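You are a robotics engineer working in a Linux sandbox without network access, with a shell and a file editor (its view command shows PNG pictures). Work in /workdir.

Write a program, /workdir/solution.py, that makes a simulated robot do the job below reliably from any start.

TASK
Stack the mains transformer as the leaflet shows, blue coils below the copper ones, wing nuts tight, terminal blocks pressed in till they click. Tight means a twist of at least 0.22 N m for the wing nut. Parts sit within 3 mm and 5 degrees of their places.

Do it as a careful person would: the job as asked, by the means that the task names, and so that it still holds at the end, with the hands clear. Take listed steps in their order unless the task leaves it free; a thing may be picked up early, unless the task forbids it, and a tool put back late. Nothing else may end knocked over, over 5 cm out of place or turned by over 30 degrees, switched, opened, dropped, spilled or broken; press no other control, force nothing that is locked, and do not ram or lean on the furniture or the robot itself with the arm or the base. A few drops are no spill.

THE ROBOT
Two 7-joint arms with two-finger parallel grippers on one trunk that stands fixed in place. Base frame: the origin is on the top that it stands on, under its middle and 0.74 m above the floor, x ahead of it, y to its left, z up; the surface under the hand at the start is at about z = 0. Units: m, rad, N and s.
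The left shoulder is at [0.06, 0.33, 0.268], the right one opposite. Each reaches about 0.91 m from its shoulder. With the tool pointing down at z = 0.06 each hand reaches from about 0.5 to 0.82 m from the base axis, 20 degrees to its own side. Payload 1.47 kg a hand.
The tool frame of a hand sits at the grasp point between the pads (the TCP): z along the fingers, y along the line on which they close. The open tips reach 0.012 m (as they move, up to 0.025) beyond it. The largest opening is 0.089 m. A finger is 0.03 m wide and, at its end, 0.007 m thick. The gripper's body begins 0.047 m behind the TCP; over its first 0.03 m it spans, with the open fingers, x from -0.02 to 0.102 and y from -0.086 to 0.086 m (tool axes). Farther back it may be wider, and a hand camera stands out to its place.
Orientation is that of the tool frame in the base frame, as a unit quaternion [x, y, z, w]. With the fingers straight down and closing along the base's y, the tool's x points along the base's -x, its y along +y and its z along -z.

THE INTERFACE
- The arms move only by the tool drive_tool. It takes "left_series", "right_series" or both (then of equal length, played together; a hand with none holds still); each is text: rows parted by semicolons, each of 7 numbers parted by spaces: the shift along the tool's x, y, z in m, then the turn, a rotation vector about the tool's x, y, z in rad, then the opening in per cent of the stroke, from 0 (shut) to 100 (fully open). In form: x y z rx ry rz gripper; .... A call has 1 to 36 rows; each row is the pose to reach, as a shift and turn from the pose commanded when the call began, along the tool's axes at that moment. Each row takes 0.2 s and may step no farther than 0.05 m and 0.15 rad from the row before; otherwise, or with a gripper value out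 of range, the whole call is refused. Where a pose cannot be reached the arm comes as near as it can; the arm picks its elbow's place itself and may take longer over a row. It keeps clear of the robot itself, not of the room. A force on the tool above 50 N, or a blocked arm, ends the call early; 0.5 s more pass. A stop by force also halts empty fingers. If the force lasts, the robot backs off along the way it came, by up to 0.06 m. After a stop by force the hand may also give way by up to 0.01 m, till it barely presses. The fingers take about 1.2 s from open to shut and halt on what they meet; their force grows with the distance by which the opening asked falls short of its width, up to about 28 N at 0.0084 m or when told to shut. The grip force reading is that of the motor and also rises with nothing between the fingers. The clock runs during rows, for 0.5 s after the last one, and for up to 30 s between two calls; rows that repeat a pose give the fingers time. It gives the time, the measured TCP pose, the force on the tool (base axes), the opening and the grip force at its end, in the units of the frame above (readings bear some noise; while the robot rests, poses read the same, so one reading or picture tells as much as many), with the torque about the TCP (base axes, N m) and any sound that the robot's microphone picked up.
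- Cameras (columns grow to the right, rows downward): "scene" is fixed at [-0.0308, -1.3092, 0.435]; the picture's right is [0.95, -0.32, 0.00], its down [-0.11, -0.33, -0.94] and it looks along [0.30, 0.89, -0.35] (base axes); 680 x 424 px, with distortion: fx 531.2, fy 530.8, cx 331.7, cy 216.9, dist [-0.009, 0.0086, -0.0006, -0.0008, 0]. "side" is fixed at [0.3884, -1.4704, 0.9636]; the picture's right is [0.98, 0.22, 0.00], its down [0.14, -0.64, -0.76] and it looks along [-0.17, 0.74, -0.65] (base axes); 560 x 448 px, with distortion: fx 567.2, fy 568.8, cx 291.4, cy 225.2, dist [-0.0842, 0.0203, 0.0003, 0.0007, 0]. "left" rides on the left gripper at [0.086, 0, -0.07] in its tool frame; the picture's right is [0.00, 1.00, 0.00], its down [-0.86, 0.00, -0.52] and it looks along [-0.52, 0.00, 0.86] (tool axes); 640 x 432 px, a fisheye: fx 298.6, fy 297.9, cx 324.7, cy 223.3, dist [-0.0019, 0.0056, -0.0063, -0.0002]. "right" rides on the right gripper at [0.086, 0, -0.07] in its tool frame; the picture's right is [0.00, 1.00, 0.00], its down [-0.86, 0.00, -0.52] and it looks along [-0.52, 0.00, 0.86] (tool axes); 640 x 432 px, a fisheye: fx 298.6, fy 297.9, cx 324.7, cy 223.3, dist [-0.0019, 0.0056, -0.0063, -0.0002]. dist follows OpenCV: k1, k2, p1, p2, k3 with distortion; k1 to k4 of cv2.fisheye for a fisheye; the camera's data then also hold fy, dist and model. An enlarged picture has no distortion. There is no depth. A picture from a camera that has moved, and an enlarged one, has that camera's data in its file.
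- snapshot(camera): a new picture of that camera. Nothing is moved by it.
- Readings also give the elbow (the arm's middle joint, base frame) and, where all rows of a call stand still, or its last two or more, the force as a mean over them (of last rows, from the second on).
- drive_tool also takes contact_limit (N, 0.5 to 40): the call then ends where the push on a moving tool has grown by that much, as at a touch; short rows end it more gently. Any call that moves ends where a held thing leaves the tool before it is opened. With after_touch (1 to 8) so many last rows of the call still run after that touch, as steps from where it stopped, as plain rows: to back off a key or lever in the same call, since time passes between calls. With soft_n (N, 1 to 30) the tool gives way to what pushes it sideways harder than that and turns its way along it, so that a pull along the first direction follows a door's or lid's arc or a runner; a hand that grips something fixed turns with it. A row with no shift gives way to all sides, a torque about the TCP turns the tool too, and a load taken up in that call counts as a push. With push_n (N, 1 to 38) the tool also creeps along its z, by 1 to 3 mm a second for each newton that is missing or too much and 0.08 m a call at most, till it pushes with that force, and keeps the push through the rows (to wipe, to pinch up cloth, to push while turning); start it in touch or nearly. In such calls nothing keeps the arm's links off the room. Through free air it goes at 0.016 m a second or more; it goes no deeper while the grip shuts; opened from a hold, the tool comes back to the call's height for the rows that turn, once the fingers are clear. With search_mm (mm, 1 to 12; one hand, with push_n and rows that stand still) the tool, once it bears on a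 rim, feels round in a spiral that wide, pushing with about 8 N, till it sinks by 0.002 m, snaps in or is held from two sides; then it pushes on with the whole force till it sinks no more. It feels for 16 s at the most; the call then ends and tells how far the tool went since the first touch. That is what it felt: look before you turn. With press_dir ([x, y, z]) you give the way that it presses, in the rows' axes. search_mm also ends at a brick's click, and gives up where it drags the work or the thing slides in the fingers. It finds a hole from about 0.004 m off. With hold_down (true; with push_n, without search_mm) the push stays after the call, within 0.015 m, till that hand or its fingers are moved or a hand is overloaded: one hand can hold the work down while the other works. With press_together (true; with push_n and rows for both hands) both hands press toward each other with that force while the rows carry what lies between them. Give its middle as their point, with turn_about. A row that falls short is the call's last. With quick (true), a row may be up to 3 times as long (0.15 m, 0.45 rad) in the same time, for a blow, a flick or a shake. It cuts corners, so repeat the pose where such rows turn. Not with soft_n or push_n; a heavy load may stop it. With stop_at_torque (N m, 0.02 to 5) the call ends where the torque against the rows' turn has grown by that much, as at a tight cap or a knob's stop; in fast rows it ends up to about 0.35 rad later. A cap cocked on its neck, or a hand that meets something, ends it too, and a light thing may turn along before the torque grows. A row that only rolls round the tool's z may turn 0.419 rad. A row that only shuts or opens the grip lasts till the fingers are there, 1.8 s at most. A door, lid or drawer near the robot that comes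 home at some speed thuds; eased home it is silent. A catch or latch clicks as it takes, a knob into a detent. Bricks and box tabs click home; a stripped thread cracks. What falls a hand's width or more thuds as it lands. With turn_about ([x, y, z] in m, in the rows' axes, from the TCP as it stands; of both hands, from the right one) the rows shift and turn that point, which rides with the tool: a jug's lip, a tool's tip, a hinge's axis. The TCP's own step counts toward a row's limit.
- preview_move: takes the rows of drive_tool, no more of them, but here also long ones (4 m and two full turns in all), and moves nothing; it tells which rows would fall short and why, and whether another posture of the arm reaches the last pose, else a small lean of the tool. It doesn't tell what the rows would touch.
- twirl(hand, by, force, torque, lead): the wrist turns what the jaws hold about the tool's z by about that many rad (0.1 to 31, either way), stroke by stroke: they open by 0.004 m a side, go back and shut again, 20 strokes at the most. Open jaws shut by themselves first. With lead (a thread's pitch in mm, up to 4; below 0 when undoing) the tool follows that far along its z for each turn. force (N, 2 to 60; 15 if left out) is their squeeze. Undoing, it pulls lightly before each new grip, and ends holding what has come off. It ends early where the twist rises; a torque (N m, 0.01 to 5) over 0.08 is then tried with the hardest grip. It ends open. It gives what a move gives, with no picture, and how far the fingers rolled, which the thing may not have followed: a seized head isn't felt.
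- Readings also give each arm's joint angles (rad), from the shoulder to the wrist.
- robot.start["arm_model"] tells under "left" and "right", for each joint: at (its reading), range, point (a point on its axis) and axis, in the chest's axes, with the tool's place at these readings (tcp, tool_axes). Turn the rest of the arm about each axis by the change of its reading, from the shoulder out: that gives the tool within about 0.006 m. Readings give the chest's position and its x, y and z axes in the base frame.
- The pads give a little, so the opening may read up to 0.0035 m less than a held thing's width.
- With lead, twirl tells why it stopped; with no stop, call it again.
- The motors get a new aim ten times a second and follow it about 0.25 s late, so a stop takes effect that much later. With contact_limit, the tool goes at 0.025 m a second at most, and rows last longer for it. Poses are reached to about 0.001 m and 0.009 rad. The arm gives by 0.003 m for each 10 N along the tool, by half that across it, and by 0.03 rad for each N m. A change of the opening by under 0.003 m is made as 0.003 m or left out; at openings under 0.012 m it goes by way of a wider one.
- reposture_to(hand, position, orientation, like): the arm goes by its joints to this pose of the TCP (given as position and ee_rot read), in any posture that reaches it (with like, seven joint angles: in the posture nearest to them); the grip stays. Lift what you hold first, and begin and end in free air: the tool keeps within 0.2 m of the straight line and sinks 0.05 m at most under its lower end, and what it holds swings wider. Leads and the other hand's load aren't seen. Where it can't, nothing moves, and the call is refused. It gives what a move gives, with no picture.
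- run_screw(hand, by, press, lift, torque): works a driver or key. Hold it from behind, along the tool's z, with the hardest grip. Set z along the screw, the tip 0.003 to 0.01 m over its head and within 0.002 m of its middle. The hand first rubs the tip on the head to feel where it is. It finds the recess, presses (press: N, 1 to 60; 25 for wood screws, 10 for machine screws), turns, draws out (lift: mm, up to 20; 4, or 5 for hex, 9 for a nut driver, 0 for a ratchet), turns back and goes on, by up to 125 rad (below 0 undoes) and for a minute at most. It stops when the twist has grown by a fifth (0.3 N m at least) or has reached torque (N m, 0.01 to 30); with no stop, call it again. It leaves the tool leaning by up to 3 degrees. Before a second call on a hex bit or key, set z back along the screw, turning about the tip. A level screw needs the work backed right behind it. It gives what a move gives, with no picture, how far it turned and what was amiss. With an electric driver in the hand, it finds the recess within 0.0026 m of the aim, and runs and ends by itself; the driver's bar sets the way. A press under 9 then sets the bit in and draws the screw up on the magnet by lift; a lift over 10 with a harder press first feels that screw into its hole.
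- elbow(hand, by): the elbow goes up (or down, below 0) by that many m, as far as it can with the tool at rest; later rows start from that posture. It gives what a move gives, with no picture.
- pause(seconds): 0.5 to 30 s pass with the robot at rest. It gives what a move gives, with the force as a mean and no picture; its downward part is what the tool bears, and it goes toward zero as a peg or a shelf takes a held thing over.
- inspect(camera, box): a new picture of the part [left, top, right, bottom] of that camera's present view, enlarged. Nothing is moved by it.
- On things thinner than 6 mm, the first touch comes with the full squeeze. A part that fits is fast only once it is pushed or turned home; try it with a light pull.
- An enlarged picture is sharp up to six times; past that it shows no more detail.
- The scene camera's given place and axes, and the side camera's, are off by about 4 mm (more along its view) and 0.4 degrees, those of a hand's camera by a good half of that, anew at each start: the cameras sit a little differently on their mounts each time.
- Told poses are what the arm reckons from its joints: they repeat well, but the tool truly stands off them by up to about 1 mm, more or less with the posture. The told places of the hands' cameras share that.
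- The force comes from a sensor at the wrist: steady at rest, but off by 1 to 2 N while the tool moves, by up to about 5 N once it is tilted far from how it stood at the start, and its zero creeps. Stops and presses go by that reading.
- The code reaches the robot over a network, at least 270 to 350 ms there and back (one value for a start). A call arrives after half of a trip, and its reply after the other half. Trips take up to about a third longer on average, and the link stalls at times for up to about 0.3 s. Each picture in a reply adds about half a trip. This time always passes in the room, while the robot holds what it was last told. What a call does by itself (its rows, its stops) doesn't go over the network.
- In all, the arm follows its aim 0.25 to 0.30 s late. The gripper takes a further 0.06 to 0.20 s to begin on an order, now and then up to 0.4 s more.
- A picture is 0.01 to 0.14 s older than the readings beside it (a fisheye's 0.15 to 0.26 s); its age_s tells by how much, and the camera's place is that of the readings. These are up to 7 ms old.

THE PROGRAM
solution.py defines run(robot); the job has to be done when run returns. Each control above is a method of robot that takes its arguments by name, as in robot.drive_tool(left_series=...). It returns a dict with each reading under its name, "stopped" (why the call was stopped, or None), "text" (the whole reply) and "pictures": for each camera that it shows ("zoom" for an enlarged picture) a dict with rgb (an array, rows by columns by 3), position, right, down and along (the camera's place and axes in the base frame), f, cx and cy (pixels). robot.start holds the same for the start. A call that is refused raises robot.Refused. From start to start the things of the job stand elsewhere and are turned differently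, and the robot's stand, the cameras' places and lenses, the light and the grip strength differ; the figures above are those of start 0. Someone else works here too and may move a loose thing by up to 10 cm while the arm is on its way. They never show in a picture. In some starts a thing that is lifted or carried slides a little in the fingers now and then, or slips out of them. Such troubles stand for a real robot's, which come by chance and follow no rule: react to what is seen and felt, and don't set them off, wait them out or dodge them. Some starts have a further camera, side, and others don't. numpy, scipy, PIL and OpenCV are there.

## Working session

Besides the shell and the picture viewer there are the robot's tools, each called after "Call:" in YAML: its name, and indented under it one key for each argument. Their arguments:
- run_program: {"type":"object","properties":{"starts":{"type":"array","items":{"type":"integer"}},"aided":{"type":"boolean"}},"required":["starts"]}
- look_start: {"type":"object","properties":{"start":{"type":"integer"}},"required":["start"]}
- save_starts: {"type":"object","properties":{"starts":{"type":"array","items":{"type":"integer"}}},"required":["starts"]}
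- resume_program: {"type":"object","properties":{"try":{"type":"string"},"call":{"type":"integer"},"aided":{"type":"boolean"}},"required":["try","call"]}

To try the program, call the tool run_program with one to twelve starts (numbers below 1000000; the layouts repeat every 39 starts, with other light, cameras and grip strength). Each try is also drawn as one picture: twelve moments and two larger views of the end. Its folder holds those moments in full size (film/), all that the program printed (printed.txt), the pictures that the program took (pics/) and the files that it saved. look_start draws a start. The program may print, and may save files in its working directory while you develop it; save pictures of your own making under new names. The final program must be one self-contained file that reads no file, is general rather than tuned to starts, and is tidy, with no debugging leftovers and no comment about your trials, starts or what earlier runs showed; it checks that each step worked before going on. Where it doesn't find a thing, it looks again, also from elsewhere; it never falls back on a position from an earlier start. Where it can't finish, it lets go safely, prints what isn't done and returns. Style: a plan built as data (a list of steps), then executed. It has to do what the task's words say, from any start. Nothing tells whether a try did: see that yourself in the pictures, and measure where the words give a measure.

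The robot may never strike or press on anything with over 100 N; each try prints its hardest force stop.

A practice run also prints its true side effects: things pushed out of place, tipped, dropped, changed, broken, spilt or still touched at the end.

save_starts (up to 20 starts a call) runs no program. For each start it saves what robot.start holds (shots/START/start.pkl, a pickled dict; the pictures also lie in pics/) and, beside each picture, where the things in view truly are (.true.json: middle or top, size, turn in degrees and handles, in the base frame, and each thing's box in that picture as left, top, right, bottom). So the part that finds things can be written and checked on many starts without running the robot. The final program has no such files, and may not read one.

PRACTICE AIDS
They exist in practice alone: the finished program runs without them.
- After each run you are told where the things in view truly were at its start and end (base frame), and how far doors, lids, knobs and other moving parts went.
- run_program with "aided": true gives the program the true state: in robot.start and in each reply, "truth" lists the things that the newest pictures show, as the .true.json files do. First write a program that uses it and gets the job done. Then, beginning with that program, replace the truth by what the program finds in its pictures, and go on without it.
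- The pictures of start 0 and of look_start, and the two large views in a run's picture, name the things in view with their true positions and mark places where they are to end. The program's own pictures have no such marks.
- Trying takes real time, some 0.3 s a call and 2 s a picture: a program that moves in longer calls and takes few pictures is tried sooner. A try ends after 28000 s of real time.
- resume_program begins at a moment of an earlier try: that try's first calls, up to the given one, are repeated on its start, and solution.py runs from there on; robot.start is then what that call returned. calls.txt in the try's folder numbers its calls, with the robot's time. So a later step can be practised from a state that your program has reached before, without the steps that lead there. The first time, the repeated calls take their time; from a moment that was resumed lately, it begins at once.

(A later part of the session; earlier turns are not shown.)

```bash
cd /workdir && cat src/e_bench.py src/f_planner.py
```

```text
# ---------------------------------------------------------------- what lies on the bench

# For each kind: how many there are, and the heights (mm) of what it may be laid out on.
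KIT = {"board": (1, [0]), "bar": (1, [12]), "spacer": (4, [17]), "blue coil": (2, [0]), "copper coil": (2, [0]),
       "sleeve": (2, [10]), "washer": (2, [18]), "yoke": (1, [0]), "terminal": (2, [0, 10]), "nut": (2, [0, 10])}
LANDMARKS = ("bar", "spacer", "blue coil")
BENCH_HALF_WIDTH, SMALL = 0.56, 40 * MM
FOUND_SUPPORT, FOUND_COLOUR = 0.4, 0.45


def overlap(one, other):
    return np.concatenate([np.maximum(one[:2], other[:2]), np.minimum(one[2:], other[2:])])


def square_about(pose, half):
    return np.concatenate([pose[:2, 3] - half, pose[:2, 3] + half])


def distinct(things):
    """The things by falling score, less those that lie within a better one."""
    kept = []
    for thing in sorted(things, key=lambda thing: -thing.score):
        if all(gap_between(thing.pose, other.pose) > min(thing.shape.radius, 20 * MM) for other in kept):
            kept.append(thing)
    return kept


class Bench:
    """The things that have been found, and where."""

    def __init__(self):
        self.things = [Thing("robot", np.eye(4))]
        self.fitted = {}        # the parts that are in place, with their seats
        self.room = Thing("room", np.eye(4))
        self.area = np.array([-0.05, -1.05, 0.7, 0.7])

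    def of_kind(self, kind):
        return [thing for thing in self.things if thing.kind == kind]

    def loose(self, kind):
        return [thing for thing in self.of_kind(kind) if thing not in self.fitted]

    def besides(self, *left_out):
        return [thing for thing in self.things if thing not in left_out]

    def covers(self, pose):
        return (pose[:2, 3] > self.area[:2]).all() and (pose[:2, 3] < self.area[2:]).all()

    def obstacles(self, hand, *left_out):
        return self.besides(*left_out) + [self.room, Thing("parked arm", shift(hand.arm.base[0], -hand.arm.base[1]))]

    def floor_under(self, point):
        """The height of the highest low top of a holder under the point."""
        column = np.array([(point[0], point[1], z) for z in np.arange(40, -1, -1) * MM])
        gaps = np.min([distance_to(thing.shape.solids, to_local(thing.pose, column))
                       for thing in self.things if not thing.shape.pinches], 0)
        return float(column[gaps < 0.5 * MM, 2].max(initial=0.0))

    def judged(self, kind, pose, picture):
        pose = refine(SHAPES[kind], pose, [picture], self.things, reach=3 * MM)
        return Thing(kind, pose, support(SHAPES[kind], pose, [picture], self.things))

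    def candidates(self, kind, floor, picture):
        """Things of the kind in the picture, laid out on the floor: the bench, their own holder or the board."""
        shape, strip = SHAPES[kind], picture.camera[1, 3] + np.array([-9, -0.22, 9, 0.22])
        area = overlap(overlap(self.area, picture.footprint()), strip)
        for board in self.of_kind("board") if floor and not shape.holder else []:
            area = overlap(area, square_about(board.pose, board.shape.radius))
        for pose in detect(kind, floor, picture, area, self.things, 8) if min(area[2:] - area[:2]) > 0.02 else []:
            borne = shape.holder or bool(floor) == bool(self.floor_under(pose[:3, 3]))
            if borne and face_colour(shape, pose, picture, self.things) > FOUND_COLOUR / 2:
                thing = self.judged(kind, pose, picture)
                if thing.score > FOUND_SUPPORT and face_colour(shape, thing.pose, picture, self.things) > FOUND_COLOUR:
                    yield thing

    def find(self, kind, count, pictures, floors):
        """The likeliest things of the kind, as they are laid out on one of the floors."""
        found = distinct([thing for picture in pictures * bool(count) for floor in floors
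                          for thing in self.candidates(kind, floor * MM, picture)])[:count + 4]
        for thing in found:
            views = [self.judged(kind, thing.pose, picture).score for picture in pictures
                     if picture.shows(thing, self.things)]
            thing.score = float(np.mean([thing.score, *views]))
        return [thing for thing in distinct(found)[:count] if thing.score > FOUND_SUPPORT]

    def clash(self, shape, pose):
        """How much of a thing would lie within the bench or the known things."""
        def depths(points):
            gaps = [distance_to(thing.shape.solids, to_local(thing.pose, points)) for thing in self.things]
            return -np.min([points[:, Z], *gaps], 0)

        return (2 * np.mean(depths(to_world(pose, shape.edges[:, :3])) > 2.5 * MM)
                + np.average(depths(to_world(pose, shape.inner)) > 1.2 * MM, weights=shape.bulk))

    def weighed(self, kind, pose, pictures, play):
        """The thing, fitted to the pictures; it scores less where it is hidden, in other things or off colour."""
        shape = SHAPES[kind]
        pose = refine(shape, pose, pictures, self.things, play, reach=4 * MM)
        shown, in_all = (sum(len(picture.visible_edges(shape, pose, others)) for picture in pictures)
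                         for others in (self.things, []))
        clash = min(self.clash(shape, raised(pose, doubt)) for doubt in (0, 5 * pictures[0].pixel_size(pose[:3, 3])))
        known = any(np.linalg.norm((twin.pose - pose)[:3, 3]) < 11 * MM for twin in self.of_kind(kind))
        off_colour = max(FOUND_COLOUR - body_colour(shape, pose, pictures, self.things), 0) * (shape.colour != "grey")
        score = support(shape, pose, pictures, self.things) * min(2.5 * shown / (in_all + 1), 1)
        return Thing(kind, pose, score - clash - known - off_colour)

    def guesses(self, kind, near, pictures):
        """Where a thing may have fallen or been moved to from the pose near, the likeliest first."""
        shape = SHAPES[kind]
        if shape.radius < SMALL:
            spots = busy_spots(kind, pictures, square_about(near, 0.2), self.things)
            found = [pose for spot in itertools.islice(spots, 6 if shape.colour == "grey" else 4)
                     for pose in search(kind, pictures, spot, [0.6 * shape.radius + 4 * MM] * 3, self.things, 2, 1.25)]
        else:
            found = search(kind, pictures, np.array([*near[:2, 3], 0.08]), (0.15, 0.15, 0.08), self.things, 8, 1.5)
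        things = [self.weighed(kind, pose, pictures, LOOSE) for pose in found]
        below = max((self.weighed(kind, raised(near, -drop), pictures, LOOSE)
                     for drop in np.arange(0, max(near[2, 3], MM), 6 * MM)), key=lambda each: each.score)
        return distinct([replace(below, score=below.score + 0.15), *things])

    def locate(self, kind, guess, pictures):
        """The best fit of a thing that may lie any way at all, near the guess."""
        def best_of(poses):
            return max((self.weighed(kind, pose, pictures, LOOSE) for pose in poses), key=lambda each: each.score)

        shape = SHAPES[kind]
        thing = best_of([guess, *search(kind, pictures, guess[:3, 3], [24 * MM] * 3, self.things, 4)])
        thing = best_of([thing.pose, sweep(shape, thing.pose, pictures, self.things, (0, 0, 0, 0, 0, math.pi), 2 * MM)])
        levers = np.r_[1, 1, 1, np.hypot(np.roll(shape.half_sizes, 1), np.roll(shape.half_sizes, 2))]
        for nudge in np.random.default_rng(0).normal(size=(40, 6)) * 3 * MM / levers:
            if thing.score < 0.9:
                thing = max(thing, best_of([thing.pose @ from_twist(nudge)]), key=lambda each: each.score)
        thing = best_of([thing.pose @ other for other in (np.eye(4), *shape.similar)])
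        floor = floor_of(shape, thing.pose)
        flat = self.weighed(kind, levelled(shape, thing.pose, floor), pictures, ON_TOP)
        if flat.score < thing.score - 0.04:
            return thing
        known = self.floor_under(flat.pose[:3, 3])
        return replace(flat, pose=levelled(shape, flat.pose, known if abs(floor - known) < 3 * MM else floor))

    def find_core(self, pictures):
        self.things += self.find("core", 1, pictures, [0])
        if not self.of_kind("core"):
            return False
        middle = self.of_kind("core")[0].pose[1, 3]
        self.room.pose = shift(y=middle)
        self.area[1::2] = middle - BENCH_HALF_WIDTH, middle + BENCH_HALF_WIDTH
        shape = SHAPES["leaflet"]
        near = [picture for picture in pictures if abs(picture.camera[1, 3] - middle) < 0.45]
        pose = sweep(shape, shift(0.51, middle) @ shape.rests[0].pose, near, [], (0.08, 0.25, 0, 0, 0, 0.2), 6 * MM)
        self.things.append(Thing("leaflet", refine(shape, pose, near, [], ON_TOP, reach=8 * MM)))
        return True

    def find_kit(self, kinds, pictures):
        """Looks for what is missing of the kinds, as they are laid out; tells whether all are there now."""
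        for kind in kinds:
            shape, (count, floors) = SHAPES[kind], KIT[kind]
            for thing in self.find(kind, count - len(self.of_kind(kind)), pictures, floors):
                self.things.append(thing)
                if shape.holder:
                    self.things.append(Thing(shape.holder, raised(thing.pose, -thing.pose[2, 3])))
            for board in self.of_kind("board"):
                if sum(side * np.sign(to_local(board.pose, thing.pose[:3, 3])[Y])
                       for name, side in (("sleeve", 1), ("washer", -1)) for thing in self.of_kind(name)) < 0:
                    board.pose = board.pose @ turn(Z, math.pi)
        return all(len(self.of_kind(kind)) == KIT[kind][0] for kind in kinds)

    def free_spots(self, thing, near):
        """Bare places on the bench for the thing, spread out, the best first."""
        xs, ys = np.arange(0.14, 0.52, 0.02), np.arange(self.area[1] + 0.1, self.area[3] - 0.1, 0.02)
        points = np.array(list(itertools.product(xs, ys, [5 * MM])))
        room = np.min([distance_to(t.shape.solids, to_local(t.pose, points)) for t in self.besides(thing)], 0)
        room -= thing.shape.radius
        cost = np.linalg.norm(points[:, :2] - near, axis=1) + 5 * np.clip(0.06 - room, 0, None)
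        cost[room < 15 * MM] = np.inf
        while np.isfinite(cost.min()):
            best = points[cost.argmin()]
            cost[np.linalg.norm(points - best, axis=1) < 0.09] = np.inf
            yield shift(best[0], best[1])


# ---------------------------------------------------------------- choosing grips and routes

LEANS = (math.radians(-32), math.radians(62))
FINGER_ROOM, LET_GO_ROOM = 6 * MM, 3 * MM       # between a pad and the part, going in and coming out
PAD_HALF_WIDTH, TIP_THICKNESS, TIP_CLEAR = 15.5 * MM, 7 * MM, 0.7 * MM
ASLANT = 0.17                                   # how far the closing axis may be off the level
LOOK_HEIGHT, CARRY_HEIGHT, HIGH_UP = 70 * MM, 70 * MM, 0.25
EXTRA_LEG, GOOD_ROUTE, BAD_ROUTE = 1.5, 2.0, 11.0


@dataclass(eq=False)
class Grip:
    tool: np.ndarray        # in the part's frame
    width: float
    cost: float
    rough: bool = False     # whether the part may well shift as the fingers close


@dataclass(eq=False)
class Seat:
    """Where a part is to go. It is lowered the last rise over or into the holder."""
    pose: np.ndarray        # in the frame of the holder, or of the base if there is none
    holder: Thing = None
    rise: float = 0.0
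    leans: tuple = LEANS

    @property
    def place(self):
        return self.holder.pose @ self.pose if self.holder else self.pose

    def settled(self, shape):
        """How a part lies once it is let go here; one that can roll will."""
        if self.holder:
            return self.place
        return max(similar_poses(shape, levelled(shape, self.place, 0)), key=lambda each: round(abs(each[2, X]), 2))

    def holds(self, thing):
        """Whether the thing sits in the seat, or is so nearly on a leg or stud that it cannot be elsewhere."""
        miss = (thing.pose - self.place)[:3, 3]
        if thing.shape.spins:
            return np.hypot(*miss[:2]) < 4 * MM and -11 * MM < miss[Z] < 3 * MM and thing.pose[2, Z] > 0.99
        askew = min(angle_between(thing.pose, self.place @ same) for same in thing.shape.alike)
        sideways, turned = (4 * MM, 0.15) if self.rise else (2 * MM, 0.05)
        return np.linalg.norm(miss / (sideways, sideways, 3 * MM)) < 1 and askew < turned


@dataclass(eq=False)
class Leg:
    """One carry of a part, from where it lies to a seat."""
    thing: Thing
    hand: Hand
    grip: Grip
    seat: Seat
    last: bool
    views: list = ()        # pictures of the seat's holder
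    taken_at: np.ndarray = None

    @property
    def start(self):
        return self.thing.pose @ self.grip.tool

    @property
    def end(self):
        return self.seat.place @ self.grip.tool


def best_cover(patch, floors):
    """Where the middle of the pads' tip goes (tool x, z) for both pads to cover the patch, clear of the floors."""
    tips = np.dstack(np.meshgrid(np.arange(-16, 16.1, 1), np.arange(-8, 16.1, 0.25))).reshape(-1, 2) * MM
    tips += patch[:, ::2].mean(0)
    for down, depth in floors:
        tips = tips[tips @ down + PAD_HALF_WIDTH * abs(down[0]) <= depth + 1e-6]
    if not len(tips):
        return None, 0.0
    offset = patch[:, ::2] - tips[:, None]
    inside = np.clip(np.minimum(PAD_HALF_WIDTH - abs(offset[..., 0]), -offset[..., 1]) / (3.5 * MM), 0, 1)
    cover = np.min([inside[:, side * (patch[:, Y] - patch[:, Y].mean()) > -1 * MM].mean(1) for side in (1, -1)], 0)
    best = np.argmax(cover - 2 * abs(tips[:, 0] - patch[:, X].mean()) - tips[:, 1])
    return tips[best], float(cover[best])


@functools.cache
def grips_of(kind):
    """All ways to hold a part with the closing axis about level and the tips clear of what it lies on."""
    shape, grips = SHAPES[kind], {}
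    for faces, sign, angle in ((faces, *way) for faces in shape.pinches
                               for way in itertools.product((1, -1), faces.angles)):
        axis, ahead = sign * faces.axis, np.eye(3)[Z if abs(faces.axis[Z]) < 0.5 else Y]
        frame = make_pose(np.stack([np.cross(axis, ahead), axis, ahead], 1), (0, 0, 0)) @ turn(Y, angle)
        lying = [side @ frame for side in undersides(shape)]
        floors = [(-pose[2, :3:2], pose[2, 3] - abs(pose[2, Y]) * (faces.width / 2 + TIP_THICKNESS) + dip)
                  for pose in lying if abs(pose[2, Y]) < ASLANT and LEANS[0] < lean_of(pose) < LEANS[1]
                  for dip in {-TIP_CLEAR, shape.dip or -TIP_CLEAR}]
        for from_and_to in itertools.combinations_with_replacement(floors, 2):
            tip, cover = best_cover(to_local(frame, faces.patch), from_and_to)
            if cover > shape.least_cover:
                tool = frame @ shift(tip[0], 0, tip[1] - tip_reach(faces.width))
                if spares(kind, tool, faces.width):
                    grips[np.round(tool, 5).tobytes()] = Grip(tool, faces.width, 2.5 * (1 - cover) + faces.cost)
    return list(grips.values())


def spares(kind, tool, width):
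    """Whether the open hand keeps clear of the part."""
    return clearance(moved_balls(tool, hand_balls(width + 2 * FINGER_ROOM)), [Thing(kind, np.eye(4))]) > 2 * MM


def rough_grips(thing, shallow):
    """Pinches from all round on whatever lies between the pads, with the tips that far above the part's
    lowest point. They serve only to move it out of a corner."""
    grips = []
    points = to_world(thing.pose, thing.shape.outline(np.ones(3))[:, :3])
    depth = thing.pose[2, 3] - points[:, Z].min() - shallow
    for heading, lean in itertools.product(np.arange(24) * math.pi / 12, np.radians(np.arange(-30, 61, 15))):
        frame = tool_pose(thing.pose[:3, 3], heading, lean)
        local = to_local(frame, points)
        local = local[np.linalg.norm(local, axis=1) < 0.06]
        tip, cover = best_cover(local, [(-frame[2, :3:2], depth)])
        if cover > 0.08:
            across = local[(abs(local[:, X] - tip[0]) < PAD_HALF_WIDTH) & (local[:, Z] < tip[1] + 2 * MM), Y]
            width = 2 * MM * math.ceil(np.ptp(across) / (2 * MM))
            tool = inverse(thing.pose) @ frame @ shift(tip[0], (across.min() + across.max()) / 2, tip[1] - tip_reach(width))
            if width < STROKE - 2 * FINGER_ROOM and spares(thing.kind, tool, width):
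                grips.append(Grip(tool, width, 2.5 * (1 - cover), True))
    narrowest = min((grip.width for grip in grips), default=0)
    return [replace(grip, cost=grip.cost + min(14 * (grip.width / narrowest - 1), 6)) for grip in grips]


class Planner:
    """Finds the hand, the grip and the stops by which a part gets to its seat."""

    def __init__(self, bench, hands):
        self.bench, self.hands = bench, hands
        self.failed = []        # hands and the tool poses at which they had no luck

    def tool_costs(self, hand, tools, width, thing, pose, rise, placing):
        """What speaks against working at the tool poses, coming down from above (inf: impossible)."""
        joints, costs = hand.arm.solve_many(tools)
        for other, tool in self.failed:
            if other is hand:
                costs += 2 * (np.linalg.norm((tools - tool)[:, :3] * (0.1, 0.1, 0.1, 1), axis=(1, 2)) < 0.045)
        good = np.flatnonzero(np.isfinite(costs))
        if len(good):
            tools, top = tools[good], rise + (LOOK_HEIGHT / 2 if placing else LOOK_HEIGHT)
            obstacles, floor = self.bench.obstacles(hand, thing), floor_of(thing.shape, pose) + 1.5 * MM
            room, way = LET_GO_ROOM if placing else FINGER_ROOM, np.c_[way_up(tools), np.zeros(len(tools))][:, None]
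            balls = moved_balls(tools, np.vstack([tip_balls(width), hand_balls(width + 2 * room)]))
            balls = np.hstack([balls, hand.arm.link_balls(joints[good])]) + thing.shape.dip * placing * way
            under = clearance(balls, obstacles, below=floor)
            beside = np.min([clearance(balls + height * way, obstacles, above=floor)
                             for height in np.linspace(0, top, 2 + int(top / 0.025))], 0)
            squeeze = np.maximum(-0.6 * MM - under, 1.5 * MM - beside)
            costs[good] += (0.5 * hand.arm.solve_many(raised(tools, top, way[:, 0, :3]))[1]
                            + 1.8 * abs(lean_of(tools)) + 2 * abs(tools[:, 2, Y])
                            + np.clip(1 - beside / (12 * MM), 0, 1) + (squeeze > 0) * (6 + squeeze / MM))
            costs[good[squeeze > (0 if placing else 2 * MM)]] = np.inf
        return costs

    def costs(self, thing, poses, placing, rise=0.0, allowed=LEANS, grips=None):
        """Costs by pose, hand and grip of taking the thing from, or putting it in, each of the poses."""
        grips = grips or grips_of(thing.kind)
        widths = np.array([grip.width for grip in grips])
        tools = np.array(poses)[:, None] @ np.array([grip.tool for grip in grips])
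        leans = lean_of(tools)
        usable = ((abs(tools[..., 2, Y]) < ASLANT + slant_of(thing.shape, poses[-1]))
                  & (leans > allowed[0] - 0.03) & (leans < allowed[1] + 0.03))
        costs = np.full((len(self.hands), *usable.shape), np.inf)
        for width in set(widths[usable.any(0)]):
            chosen = usable & (widths == width)
            first, back = alike_among(tools[chosen], 0.2 * MM)
            for k, hand in enumerate(self.hands):
                costs[k, chosen] = self.tool_costs(hand, tools[chosen][first], width, thing, poses[0], rise,
                                                   placing)[back]
        return costs.swapaxes(0, 1) + [grip.cost / 2 for grip in grips]

    def stops(self, thing, seat, sides):
        """Groups of seats in which the thing could wait for another grip, the likeliest first."""
        groups = []
        for board in self.bench.of_kind("board") if thing.kind == "terminal" else []:
            for side in (1, -1):
                slot = shift(0, side * 35 * MM, BOARD_TOP + 8 * MM)
                if clearance(np.r_[(board.pose @ slot)[:3, 3], 0.02][None], self.bench.besides(board, thing)) > 0:
                    groups.append([Seat(slot @ turn(Z, angle), board, 7 * MM) for angle in (0, math.pi)])
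        halfway = (thing.pose[:2, 3] + 2 * seat.place[:2, 3]) / 3
        for spot in itertools.islice(self.bench.free_spots(thing, halfway), 12):
            groups.append([Seat(spot @ turn(Z, k * math.pi / 6) @ side) for side in sides for k in range(12)])
        return sorted(groups, key=lambda group: sum(gap_between(group[0].place, tool) < 0.08 for _, tool in self.failed))

    def leg(self, thing, costs, seat, last):
        hand, grip = np.unravel_index(costs.argmin(), costs.shape)
        return Leg(thing, self.hands[hand], grips_of(thing.kind)[grip], seat, last)

    def first_leg(self, thing, seat):
        """The first leg of the cheapest route, of up to three legs, from where the thing is to the seat."""
        start = self.costs(thing, [thing.pose], False)[0]
        seats = [replace(seat, pose=seat.pose @ same)
                 for same in (symmetries(12) if thing.shape.spins else thing.shape.alike)]
        ends = self.costs(thing, [each.place for each in seats], True, seat.rise, seat.leans)
        direct = (start + ends).min((1, 2))
        best, leg = direct.min(), self.leg(thing, start + ends[direct.argmin()], seats[direct.argmin()], True)
        firsts, lasts = [], []
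        for count, group in enumerate(self.stops(thing, seat, standing_poses(thing.shape))):
            if best < GOOD_ROUTE + 1.5 * count or np.isinf(start).all() or np.isinf(ends).all():
                break
            poses = [stop.place for stop in group]
            settled = [stop.settled(thing.shape) for stop in group]
            for stop, put, take in zip(group, self.costs(thing, poses, True, group[0].rise),
                                       self.costs(thing, settled, False)):
                firsts.append(((start + put).min() + EXTRA_LEG, stop, start + put, take))
                lasts.append(((take + ends.min(0)).min(), stop, put))
            firsts, lasts = ([entry for entry in entries if np.isfinite(entry[0])] for entries in (firsts, lasts))
            for there, stop, costs, take in sorted(firsts, key=lambda entry: entry[0])[:60]:
                onward = min([(take + ends.min(0)).min()]
                             + [(take + put).min() + EXTRA_LEG + rest_cost
                                for rest_cost, _, put in sorted(lasts, key=lambda entry: entry[0])[:30]])
                if there + onward < best:
                    best, leg = there + onward, self.leg(thing, costs, stop, False)
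        if np.isinf(ends).all():
            raise GiveUp(f"no hand can reach the {thing.kind}'s place")
        with contextlib.suppress(Lost):
            taking = start[self.hands.index(leg.hand), grips_of(thing.kind).index(leg.grip)]
            if np.isinf(best) or best > BAD_ROUTE and taking > BAD_ROUTE / 2:
                return self.out_of_corner(thing, seat)
        if np.isinf(best):
            raise Lost(f"no hand can take the {thing.kind} as it seems to lie")
        return leg

    def out_of_corner(self, thing, seat):
        """A leg that moves the thing to a free spot with any grip that gets at it."""
        height = 2 * (thing.pose[2, 3] - lowest_of(thing.shape, thing.pose))
        options = [(grips, self.costs(thing, [thing.pose], False, grips=grips)[0])
                   for grips in (grips_of(thing.kind), *(rough_grips(thing, TIP_CLEAR + share * height)
                                                         for share in (0, 0.3, 0.55))) if grips]
        for grips, start in sorted(options, key=lambda option: option[1].min() + 2 * option[0][0].rough):
            with contextlib.suppress(GiveUp):
                return self.to_stop(thing, thing.pose, seat, grips, start)
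        raise Lost(f"no hand gets at the {thing.kind}")

    def to_stop(self, thing, taken_at, seat, grips, start):
        """A leg that just sets the thing down elsewhere; start has the costs by hand and grip of holding it."""
        as_taken = make_pose(taken_at[:3, :3], (0, 0, taken_at[2, 3] - lowest_of(thing.shape, taken_at)))
        sides = [*standing_poses(thing.shape) * (not grips[0].rough), as_taken]
        legs = []
        for group in self.stops(thing, seat, sides) if np.isfinite(start).any() else []:
            costs = start + self.costs(thing, [stop.place for stop in group], True, group[0].rise, grips=grips)
            if np.isfinite(costs.min()):
                again = self.costs(thing, [stop.settled(thing.shape) for stop in group], False).min((1, 2))
                costs += np.minimum(again, BAD_ROUTE)[:, None, None]
                stop, hand, grip = np.unravel_index(costs.argmin(), costs.shape)
                legs.append((costs.min() + 0.3 * len(legs),
                             Leg(thing, self.hands[hand], grips[grip], group[stop], False, taken_at=taken_at)))
                if costs.min() - start.min() < GOOD_ROUTE + 1.5 * len(legs):
                    break
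        if not legs:
            raise GiveUp(f"there is no way to set the {thing.kind} down elsewhere")
        return min(legs, key=lambda entry: entry[0])[1]

    def way_out(self, leg):
        """A leg that sets the hand's load down with the grip that it has."""
        start = np.array([[0 if hand is leg.hand else np.inf] for hand in self.hands])
        return self.to_stop(leg.thing, leg.taken_at, leg.seat, [leg.grip], start)

    def hands_for(self, place):
        """The hands, first the one that is more at ease pointing straight down on the place."""
        def cost(hand):
            radius, bearing = polar(place, hand.arm.base)[:2]
            tools = np.array([raised(tool_pose(place[:3, 3], bearing), height) for height in (0.02, 0.07)])
            return min(hand.arm.solve(tools)[1].sum(), 9 + radius) - 0.5 * hand.calibrated
        return sorted(self.hands, key=cost)

    def are_free(self, hand, poses):
        """For each pose, whether the hand can be there, clear of all things."""
        joints, costs = hand.arm.solve(poses)
        balls = np.hstack([moved_balls(poses, hand.balls()), hand.arm.link_balls(joints)])
        return np.isfinite(costs) & (clearance(balls, self.bench.obstacles(hand, hand.load)) > 2 * MM)

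    def retreat(self, hand, goal):
        """A way to one side and up, for a hand that cannot simply rise; the side toward the goal comes first."""
        start, ahead = hand.aim, math.atan2(*(goal - hand.aim)[1::-1, 3])
        upright = tool_pose(start[:3, 3], heading_of(start))
        for step, angle, pose in itertools.product((0.08, 0.16), (0, 0.9, -0.9, 1.8, -1.8, math.pi), (start, upright)):
            aside = shift(step * math.cos(ahead + angle), step * math.sin(ahead + angle)) @ pose
            poses = between(start, aside) + between(aside, raised(aside, max(HIGH_UP + 0.03 - aside[2, 3], 0.02)))
            if self.are_free(hand, np.array(poses)).all() and hand.would_reach(poses):
                return poses
        return []

    def path(self, hand, end, onward=()):
        """A swing of the wrist round the arm's base, high enough above all things, to the end pose."""
        balls, obstacles = hand.balls(), self.bench.obstacles(hand, hand.load)
        paths = []
        for bulge in (0.0, -0.08, 0.08, -0.16, 0.16, -0.28):
            poses = hand.arc_to(end, bulge)
            count, shares = len(poses), np.linspace(0, 1, len(poses))
            spread = moved_balls(poses, balls)
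            lowest = (spread[..., 2] - spread[..., 3]).min(1)
            lifts = np.maximum(CARRY_HEIGHT - lowest, 0) if count > 3 else np.zeros(count)
            margins = np.clip(np.minimum(shares, 1 - shares) * count * 6 * MM, 1 * MM, 18 * MM)
            for _ in range(16):
                spread = moved_balls(np.array([raised(*pair) for pair in zip(poses, lifts)]), balls)
                blocked = clearance(spread, obstacles) < margins
                lifts += 0.02 * blocked
                if not blocked.any():
                    break
            heights = np.pad(poses[:, 2, 3] + lifts, 1, mode="edge")
            poses[:, 2, 3] = np.max([heights[:-2], heights[1:-1], heights[2:]], 0)
            joints, costs = hand.arm.solve(poses[1:])
            if not blocked.any() and clearance(hand.arm.link_balls(joints), obstacles[:-1]).min() > 0:
                paths.append((min(costs.max(), 9) + 10 * lifts.max() + 2 * abs(bulge), [*poses, end]))
                if paths[-1][0] < 1.2:
                    break
        for _, poses in sorted(paths, key=lambda entry: entry[0]):
            if hand.would_reach([*poses, *onward]):
                return poses
        return None
```

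```bash
cd /workdir && sed -n 1,290p src/g_worker.py
```

```text
# ---------------------------------------------------------------- working with the hands

KNOWN_SUPPORT, SEEN_SUPPORT, GOOD_SUPPORT = 0.45, 0.6, 0.8
SIDE_STEP, HOVER = 45 * MM, 12 * MM
NEAR_BY, FROM_AFAR = 0.21, 0.32      # heights of the tool for looking round a point
ON_STUD = np.array([0.5 * MM, 0.5 * MM, 3 * MM, 0.01, 0.01, 0.1])
PITCH, WINGS_BELOW_TCP, WING_ROOM = 1.25 * MM, 28.2 * MM, 48 * MM
STROKE_END, FAST_ROLL, TIGHT = 1.3, 0.4, 0.36
NUT_DOWN, STROKES_A_NUT = (BAR_TOP + 3 + 10.5) * MM, 36
CLICK_PUSH, LEGS_A_PART = 26, 14
SHALLOW_GRIP = 0.6      # for a grip that costs more, the finger tips feel for the floor
STANDING = np.array([1.5 * MM, 1.5 * MM, 0.7 * MM, 0.003, 0.003, 0.02])
FEELERS = MM * np.array([(0, 0), (1, 0), (-1, 0), (0, 1), (0, -1), (1.2, 1.2), (-1.2, 1.2), (-1.2, -1.2), (1.2, -1.2)])
# Hand, place of the TCP and heading for pictures of the bench; the second round looks from elsewhere.
SURVEYS = [[("left", 0.33, 0.17, 0), ("left", 0.36, 0.4, 0), ("right", 0.33, -0.8, 0), ("right", 0.33, -0.55, 0),
            ("right", 0.36, -0.3, 0), ("right", 0.33, -0.05, 0)],
           [("right", x, y, heading) for x, heading in ((0.22, -QUARTER), (0.42, QUARTER))
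            for y in (-0.68, -0.48, -0.15, 0.02)]
           + [("left", x, y, heading) for x, heading in ((0.22, -QUARTER), (0.42, QUARTER)) for y in (0.15, 0.5)]]
TILES = list(itertools.product((0.15, 0.43), (-0.39, -0.13, 0.13, 0.39)))     # to search, with y from the core


class Worker:
    def __init__(self, robot):
        self.robot, self.bench = robot, Bench()
        self.hands = {name: Hand(robot, name) for name in ("right", "left")}
        self.planner = Planner(self.bench, list(self.hands.values()))
        self.parked = set()

    # ---- getting about

    def travel(self, hand, pose, onward=()):
        for other in self.hands.values():
            if other is not hand:
                self.park(other)
        self.swing(hand, pose, onward)

    def swing(self, hand, pose, onward=()):
        """Goes to the pose, in a posture from which the poses onward can be reached too."""
        self.parked.discard(hand)
        if np.linalg.norm(to_twist(inverse(hand.pose) @ pose) * (1, 1, 1, 0.1, 0.1, 0.1)) < 12 * MM:
            return hand.follow([pose])
        hand.lift_elbow()
        for straighten in (False, True):
            if straighten:
                self.straighten(hand, pose)
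            path = self.planner.path(hand, pose, onward)
            if path:
                with contextlib.suppress(OutOfReach):
                    return hand.follow(path)
        raise OutOfReach(f"the {hand.name} arm finds no way there")

    def straighten(self, hand, goal):
        """Rises, and goes by the joints to a plain posture high up on the way to the goal."""
        first, last = polar(np.array([hand.pose, goal]) @ shift(z=-WRIST), hand.arm.base)
        hops = np.linspace(first, last, 2 + int(abs(last - first)[1] / 1.1))
        plain = np.array([from_polar((np.clip(radius, 0.32, 0.42), bearing, 0.4, 0, 0), hand.arm.base)
                          for radius, bearing in hops[:, :2]])
        plain[-1] = plain[-1] @ turn(Z, np.clip(last[3], -2.4, 2.4))
        for height in (0.24, 0.36):
            with contextlib.suppress(OutOfReach):
                hand.follow([shift(*(plain[0] - hand.aim)[:2, 3] * (height > 0.3) / 2, max(height - hand.aim[2, 3], 0))
                             @ hand.aim])
        for pose in plain:
            if hand.pose[2, 3] < HIGH_UP or not hand.reposture(pose):
                hand.follow(self.planner.retreat(hand, pose))
                if hand.pose[2, 3] > HIGH_UP:
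                    hand.reposture(pose)

    def park(self, hand):
        if hand not in self.parked:
            self.swing(hand, from_polar((0.34, math.copysign(1.2, hand.arm.base[1]), 0.36, 0, 0), hand.arm.base))
            self.parked.add(hand)

    # ---- looking

    def survey(self, stations):
        pictures = []
        for name, x, y, heading in stations:
            if self.bench.area[1] - 0.15 < y < self.bench.area[3] + 0.15:
                with contextlib.suppress(Trouble):
                    self.travel(self.hands[name], tool_pose((x, y, 0.38), heading, 0.26))
                    pictures.append(self.hands[name].snapshot())
        return pictures

    def find_kinds(self, kinds, pictures):
        """Finds the core and the things of the kinds, adding rounds of pictures until none is missing."""
        bench = self.bench
        bench.things = bench.of_kind("robot")
        for count, stations in enumerate(SURVEYS, 1):
            if len(pictures) < count:
                pictures.append(self.survey(stations))
            views = sum(pictures[:count], [])
            if (bench.of_kind("core") or bench.find_core(views)) and bench.find_kit(kinds, views):
                break
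        if not bench.of_kind("core"):
            raise GiveUp("the core is not to be seen")

    def find_everything(self):
        """Finds the large things, fits the cameras' mounts on them, and then finds all things anew."""
        pictures = []
        self.find_kinds(LANDMARKS, pictures)
        for hand in self.hands.values():
            self.calibrate(hand)
        self.find_kinds(KIT, pictures)

    def look_round(self, hand, point, height, size):
        """Enlarged pictures of a point from several sides, with the tool about so high above the bench."""
        radius, bearing = polar(shift(*point), hand.arm.base)[:2]
        middle = from_polar((np.clip(radius, 0.22, 0.62 - 0.4 * height), bearing, height, 0, 0), hand.arm.base)[:3, 3]
        poses = np.array([tool_pose(middle + lift * UP, bearing - twist, lean) @ shift(0.3 * (height - NEAR_BY))
                          for twist, lean, lift in ((-2.0, 0, 0), (-0.7, 0.45, 0), (0.6, 0, 0.1), (1.9, -0.15, 0))])
        pictures, hand.asked = [], STROKE
        for pose in poses[self.planner.are_free(hand, poses)]:
            with contextlib.suppress(Trouble):
                self.travel(hand, pose)
                pictures.append(hand.zoom(point, size))
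        return pictures

    def look_about(self, point, height, size):
        """Such pictures by the hand that is at ease there, and by the other one if that gets too few."""
        pictures = []
        for hand in self.planner.hands_for(shift(*point)):
            if len(pictures) < 3:
                self.calibrate(hand)
                more = self.look_round(hand, point, height, size)
                pictures = more + pictures * (len(more) < 3)
        return pictures

    def calibrate(self, hand):
        """Fits the camera's mount to views of one thing from several sides."""
        def remoteness(thing):
            return abs(polar(thing.pose, hand.arm.base)[0] - 0.42)

        things = [thing for thing in self.bench.besides(*self.bench.fitted)
                  if thing.kind in ("core", *LANDMARKS) and remoteness(thing) < 0.17]
        for thing in sorted(things, key=lambda thing: remoteness(thing) - 2 * thing.shape.radius)[:2]:
            if hand.calibrated:
                break
            others = self.bench.besides(thing)
            pictures = self.look_round(hand, thing.pose[:3, 3] + 0.03 * UP, NEAR_BY, 2.2 * thing.shape.radius + 0.02)
            if len(pictures) > 2:
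                pose = fit_mount(thing, pictures, others)
                hand.calibrated = min(support(thing.shape, pose, [each], others) for each in pictures) > SEEN_SUPPORT
                thing.pose, hand.mount_error = (pose, hand.mount_error) if hand.calibrated else (thing.pose, np.eye(4))

    def measure(self, thing, pictures, play, spans, least=SEEN_SUPPORT):
        """Fits the thing anew, and tells whether the pictures bear it out."""
        shape, others, step = thing.shape, self.bench.besides(thing), max(1.2 * MM, spans[X] / 25)
        starts = [thing.pose, sweep(shape, thing.pose, pictures, others, spans, step)]
        poses = [refine(shape, start, pictures, others, play, reach=1.25 * step) for start in starts]
        scores = [support(shape, pose, pictures, others) for pose in poses]
        best = int(scores[1] > scores[0] + 0.02)
        thing.score = scores[best]
        if thing.score > least:
            thing.pose = poses[best]
        return thing.score > least

    def look_at(self, hand, thing):
        """Measures a thing that lies free from close by, and tells whether it is there."""
        picture = hand.zoom(thing.pose[:3, 3], 2 * thing.shape.radius + 0.03)
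        shape, expected = thing.shape, thing.pose
        shows_heading = len(shape.alike) < 24 or abs(expected[2, Z]) < 0.9
        for span, angle in ((7 * MM, 0.12), (16 * MM, 0.5)):
            fits = []
            for thing.pose in similar_poses(shape, expected):
                self.measure(thing, [picture], ON_TOP, (span, span, 0, 0, 0, angle * shows_heading))
                fits.append((thing.score - 0.1 * bool(fits), thing.pose))
            thing.score, thing.pose = max(fits, key=lambda fit: fit[0])
            if thing.score > GOOD_SUPPORT:
                break
        return thing.score > SEEN_SUPPORT

    def look_wide(self, place):
        return self.look_about(np.array([*place[:2, 3], 0.03]), FROM_AFAR, 0.4)

    def clues(self, kind, near):
        """Rounds of guesses worth a closer look: round the pose near, and then all over the bench."""
        core = self.bench.of_kind("core")[0]
        tiles = [shift(x, self.bench.room.pose[1, 3] + y) for x, y in TILES]
        for count, place in enumerate([near, *sorted(tiles, key=lambda tile: gap_between(tile, near))]):
            pictures = self.look_wide(place)
            if len(pictures) > 1:
                if not count and gap_between(near, core.pose) < 0.12:
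                    with contextlib.suppress(Moved):
                        self.measure_holder(core, pictures)
                guesses = self.bench.guesses(kind, place, pictures)
                yield [guess.pose for rank, guess in enumerate(guesses[:4]) if self.bench.covers(guess.pose)
                       and guess.score > (KNOWN_SUPPORT if count else 0.1 * rank)]

    def seek(self, kind, near):
        """Finds one more thing of the kind, and makes sure of it from close by."""
        best = Thing(kind, near)
        for guesses in self.clues(kind, near):
            for guess in guesses:
                height, size = max(NEAR_BY, guess[2, 3] + 0.12), 2 * best.shape.radius + 0.07
                pictures = self.look_about(guess[:3, 3], height, size)
                if len(pictures) > 1:
                    best = max(best, self.bench.locate(kind, guess, pictures), key=lambda each: each.score)
                if best.score > 0.85 * best.shape.crisp:
                    break
            if best.score > 0.7 * best.shape.crisp:
                self.bench.things.append(best)
                return best
        raise GiveUp(f"a {kind} is nowhere to be seen")

    def find_again(self, thing):
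        self.bench.things.remove(thing)
        return self.seek(thing.kind, thing.pose)

    def measure_load(self, hand):
        """Fits the load in the fingers, and tells whether it is seen there."""
        thing, gripped = hand.load, hand.pose @ hand.gripped
        picture = hand.zoom(gripped[:3, 3], 2 * thing.shape.radius + 0.02)
        pose, score, slid = fit_load(thing.shape, gripped, picture, self.bench.besides(thing))
        if score > SEEN_SUPPORT:
            thing.pose, hand.in_hand = pose, inverse(hand.pose) @ pose
            hand.gripped = hand.in_hand if slid else hand.gripped
        return score > SEEN_SUPPORT

    def measure_holder(self, holder, pictures, widest=15 * MM):
        """Fits what a part goes onto. It stands level, but each arm sees it a little differently."""
        fitted, before = self.bench.fitted, holder.pose
        level = fitted[holder].pose[2, 3] if holder in fitted else 0.0
        holder.pose = shift(*before[:2, 3], level) @ turn(Z, math.atan2(before[1, 0], before[0, 0]))
        if not any(self.measure(holder, pictures, STANDING, (span, span, 0, 0, 0, 6 * span), least)
                   for span, least in ((3.6 * MM, SEEN_SUPPORT), (widest, KNOWN_SUPPORT))):
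            raise Moved(f"the {holder.kind} is not seen where it was")
        for thing, seat in fitted.items():
            if seat.holder is holder:
                thing.pose = holder.pose @ inverse(before) @ thing.pose

    # ---- taking and putting

    def take(self, leg):
        thing, hand, width, planned, way = leg.thing, leg.hand, leg.grip.width, leg.start, way_up(leg.start)
        hand.asked = width + 2 * FINGER_ROOM
        self.travel(hand, raised(planned, LOOK_HEIGHT, way), [raised(planned, LOOK_HEIGHT / 2, way), planned])
        if not self.look_at(hand, thing):
            raise Lost(f"the {thing.kind} is not where it was")
        grasp = leg.start
        if gap_between(grasp, planned) > 7 * MM or angle_between(grasp, planned) > 0.12:
            raise Replan(f"the {thing.kind} lies a little differently")
        hand.follow([raised(grasp, 45 * MM, way)])
        short = hand.lower(raised(grasp, 4 * MM, way), 3, 3 * MM, way) + 4 * MM
        if short < 6 * MM:
            sunk_tips = moved_balls(raised(grasp, -3 * MM, way), tip_balls(width))
            on_floor = clearance(sunk_tips, self.bench.obstacles(hand, thing)) < -1.5 * MM
            feel = 4 * MM * (leg.grip.cost > SHALLOW_GRIP and on_floor)
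            short = hand.lower(raised(grasp, -feel, way), 2, 1 * MM - feel / 8, way) - feel
        if short > 2.5 * MM:
            hand.follow([raised(grasp, LOOK_HEIGHT, way)])
            raise Blocked(f"the fingers met something beside the {thing.kind}")
        hand.empty = max(width - 7 * MM, EMPTY) if not leg.grip.rough else EMPTY
        hand.set_fingers(max(hand.empty - 5 * MM, 0))
        if hand.opening < hand.empty or abs(hand.opening - width + 1 * MM) > 2.5 * MM and not leg.grip.rough:
            hand.set_fingers(width + 2 * FINGER_ROOM)
            hand.follow([raised(grasp, LOOK_HEIGHT, way)])
            raise Trouble(f"the fingers did not close on the {thing.kind}")
        hand.load, leg.taken_at, hand.in_hand = thing, thing.pose, inverse(hand.pose) @ thing.pose
        hand.in_hand = make_pose(inverse(leg.grip.tool)[:3, :3], hand.in_hand[:3, 3])
        hand.in_hand[1, 3] = inverse(leg.grip.tool)[1, 3]
        hand.gripped = hand.in_hand

    def viewpoint(self, leg, side):
        """A tool pose above the seat, to one side and drawn back, from which the camera sees the holder."""
        seat, hand, poses = leg.seat, leg.hand, []
        height = max(seat.rise + LOOK_HEIGHT / 2, STUD_TOP * MM + 0.03 - seat.place[2, 3])
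        above = raised(leg.end, max(height * (seat.holder.kind != "board"), 0.045))
        ahead, across = unit(np.cross(above[:3, Y], -UP)), above[:3, Y]
        for tool in (above @ turn(Y, -share * lean_of(above)) for share in (0, 0.35, 0.7, 1)):
            back = 0.03 + 0.11 * max(math.sin(lean_of(tool)), 0) ** 2
            poses += [shift(*(side * share * SIDE_STEP * across - (back - less) * ahead)) @ tool
                      for less in (0, 0.03, -0.03, 0.06) for share in (1, 0.5)]
        foot = seat.place[:3, 3] * (1, 1, 0)
        eye = hand.lens.told_mount[:3, 3]
        in_sight = ~hidden_by(hand_solids(STROKE)[:1], eye, np.array([to_local(pose, foot) for pose in poses]), -8 * MM)
        return poses[np.argmax(self.planner.are_free(hand, np.array(poses)) * (1 + in_sight))]

    @staticmethod
    def seat_picture(leg):
        return leg.hand.zoom(leg.seat.place[:3, 3] + leg.seat.rise / 2 * UP, max(0.16, 2.4 * leg.thing.shape.radius))

    def view_holder(self, leg):
        """Measures what the part goes onto from both sides, in the posture in which it will be put there."""
        leg.views = []
        if leg.seat.holder:
            for side in (1, -1):
                with contextlib.suppress(OutOfReach):
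                    self.travel(leg.hand, self.viewpoint(leg, side))
```

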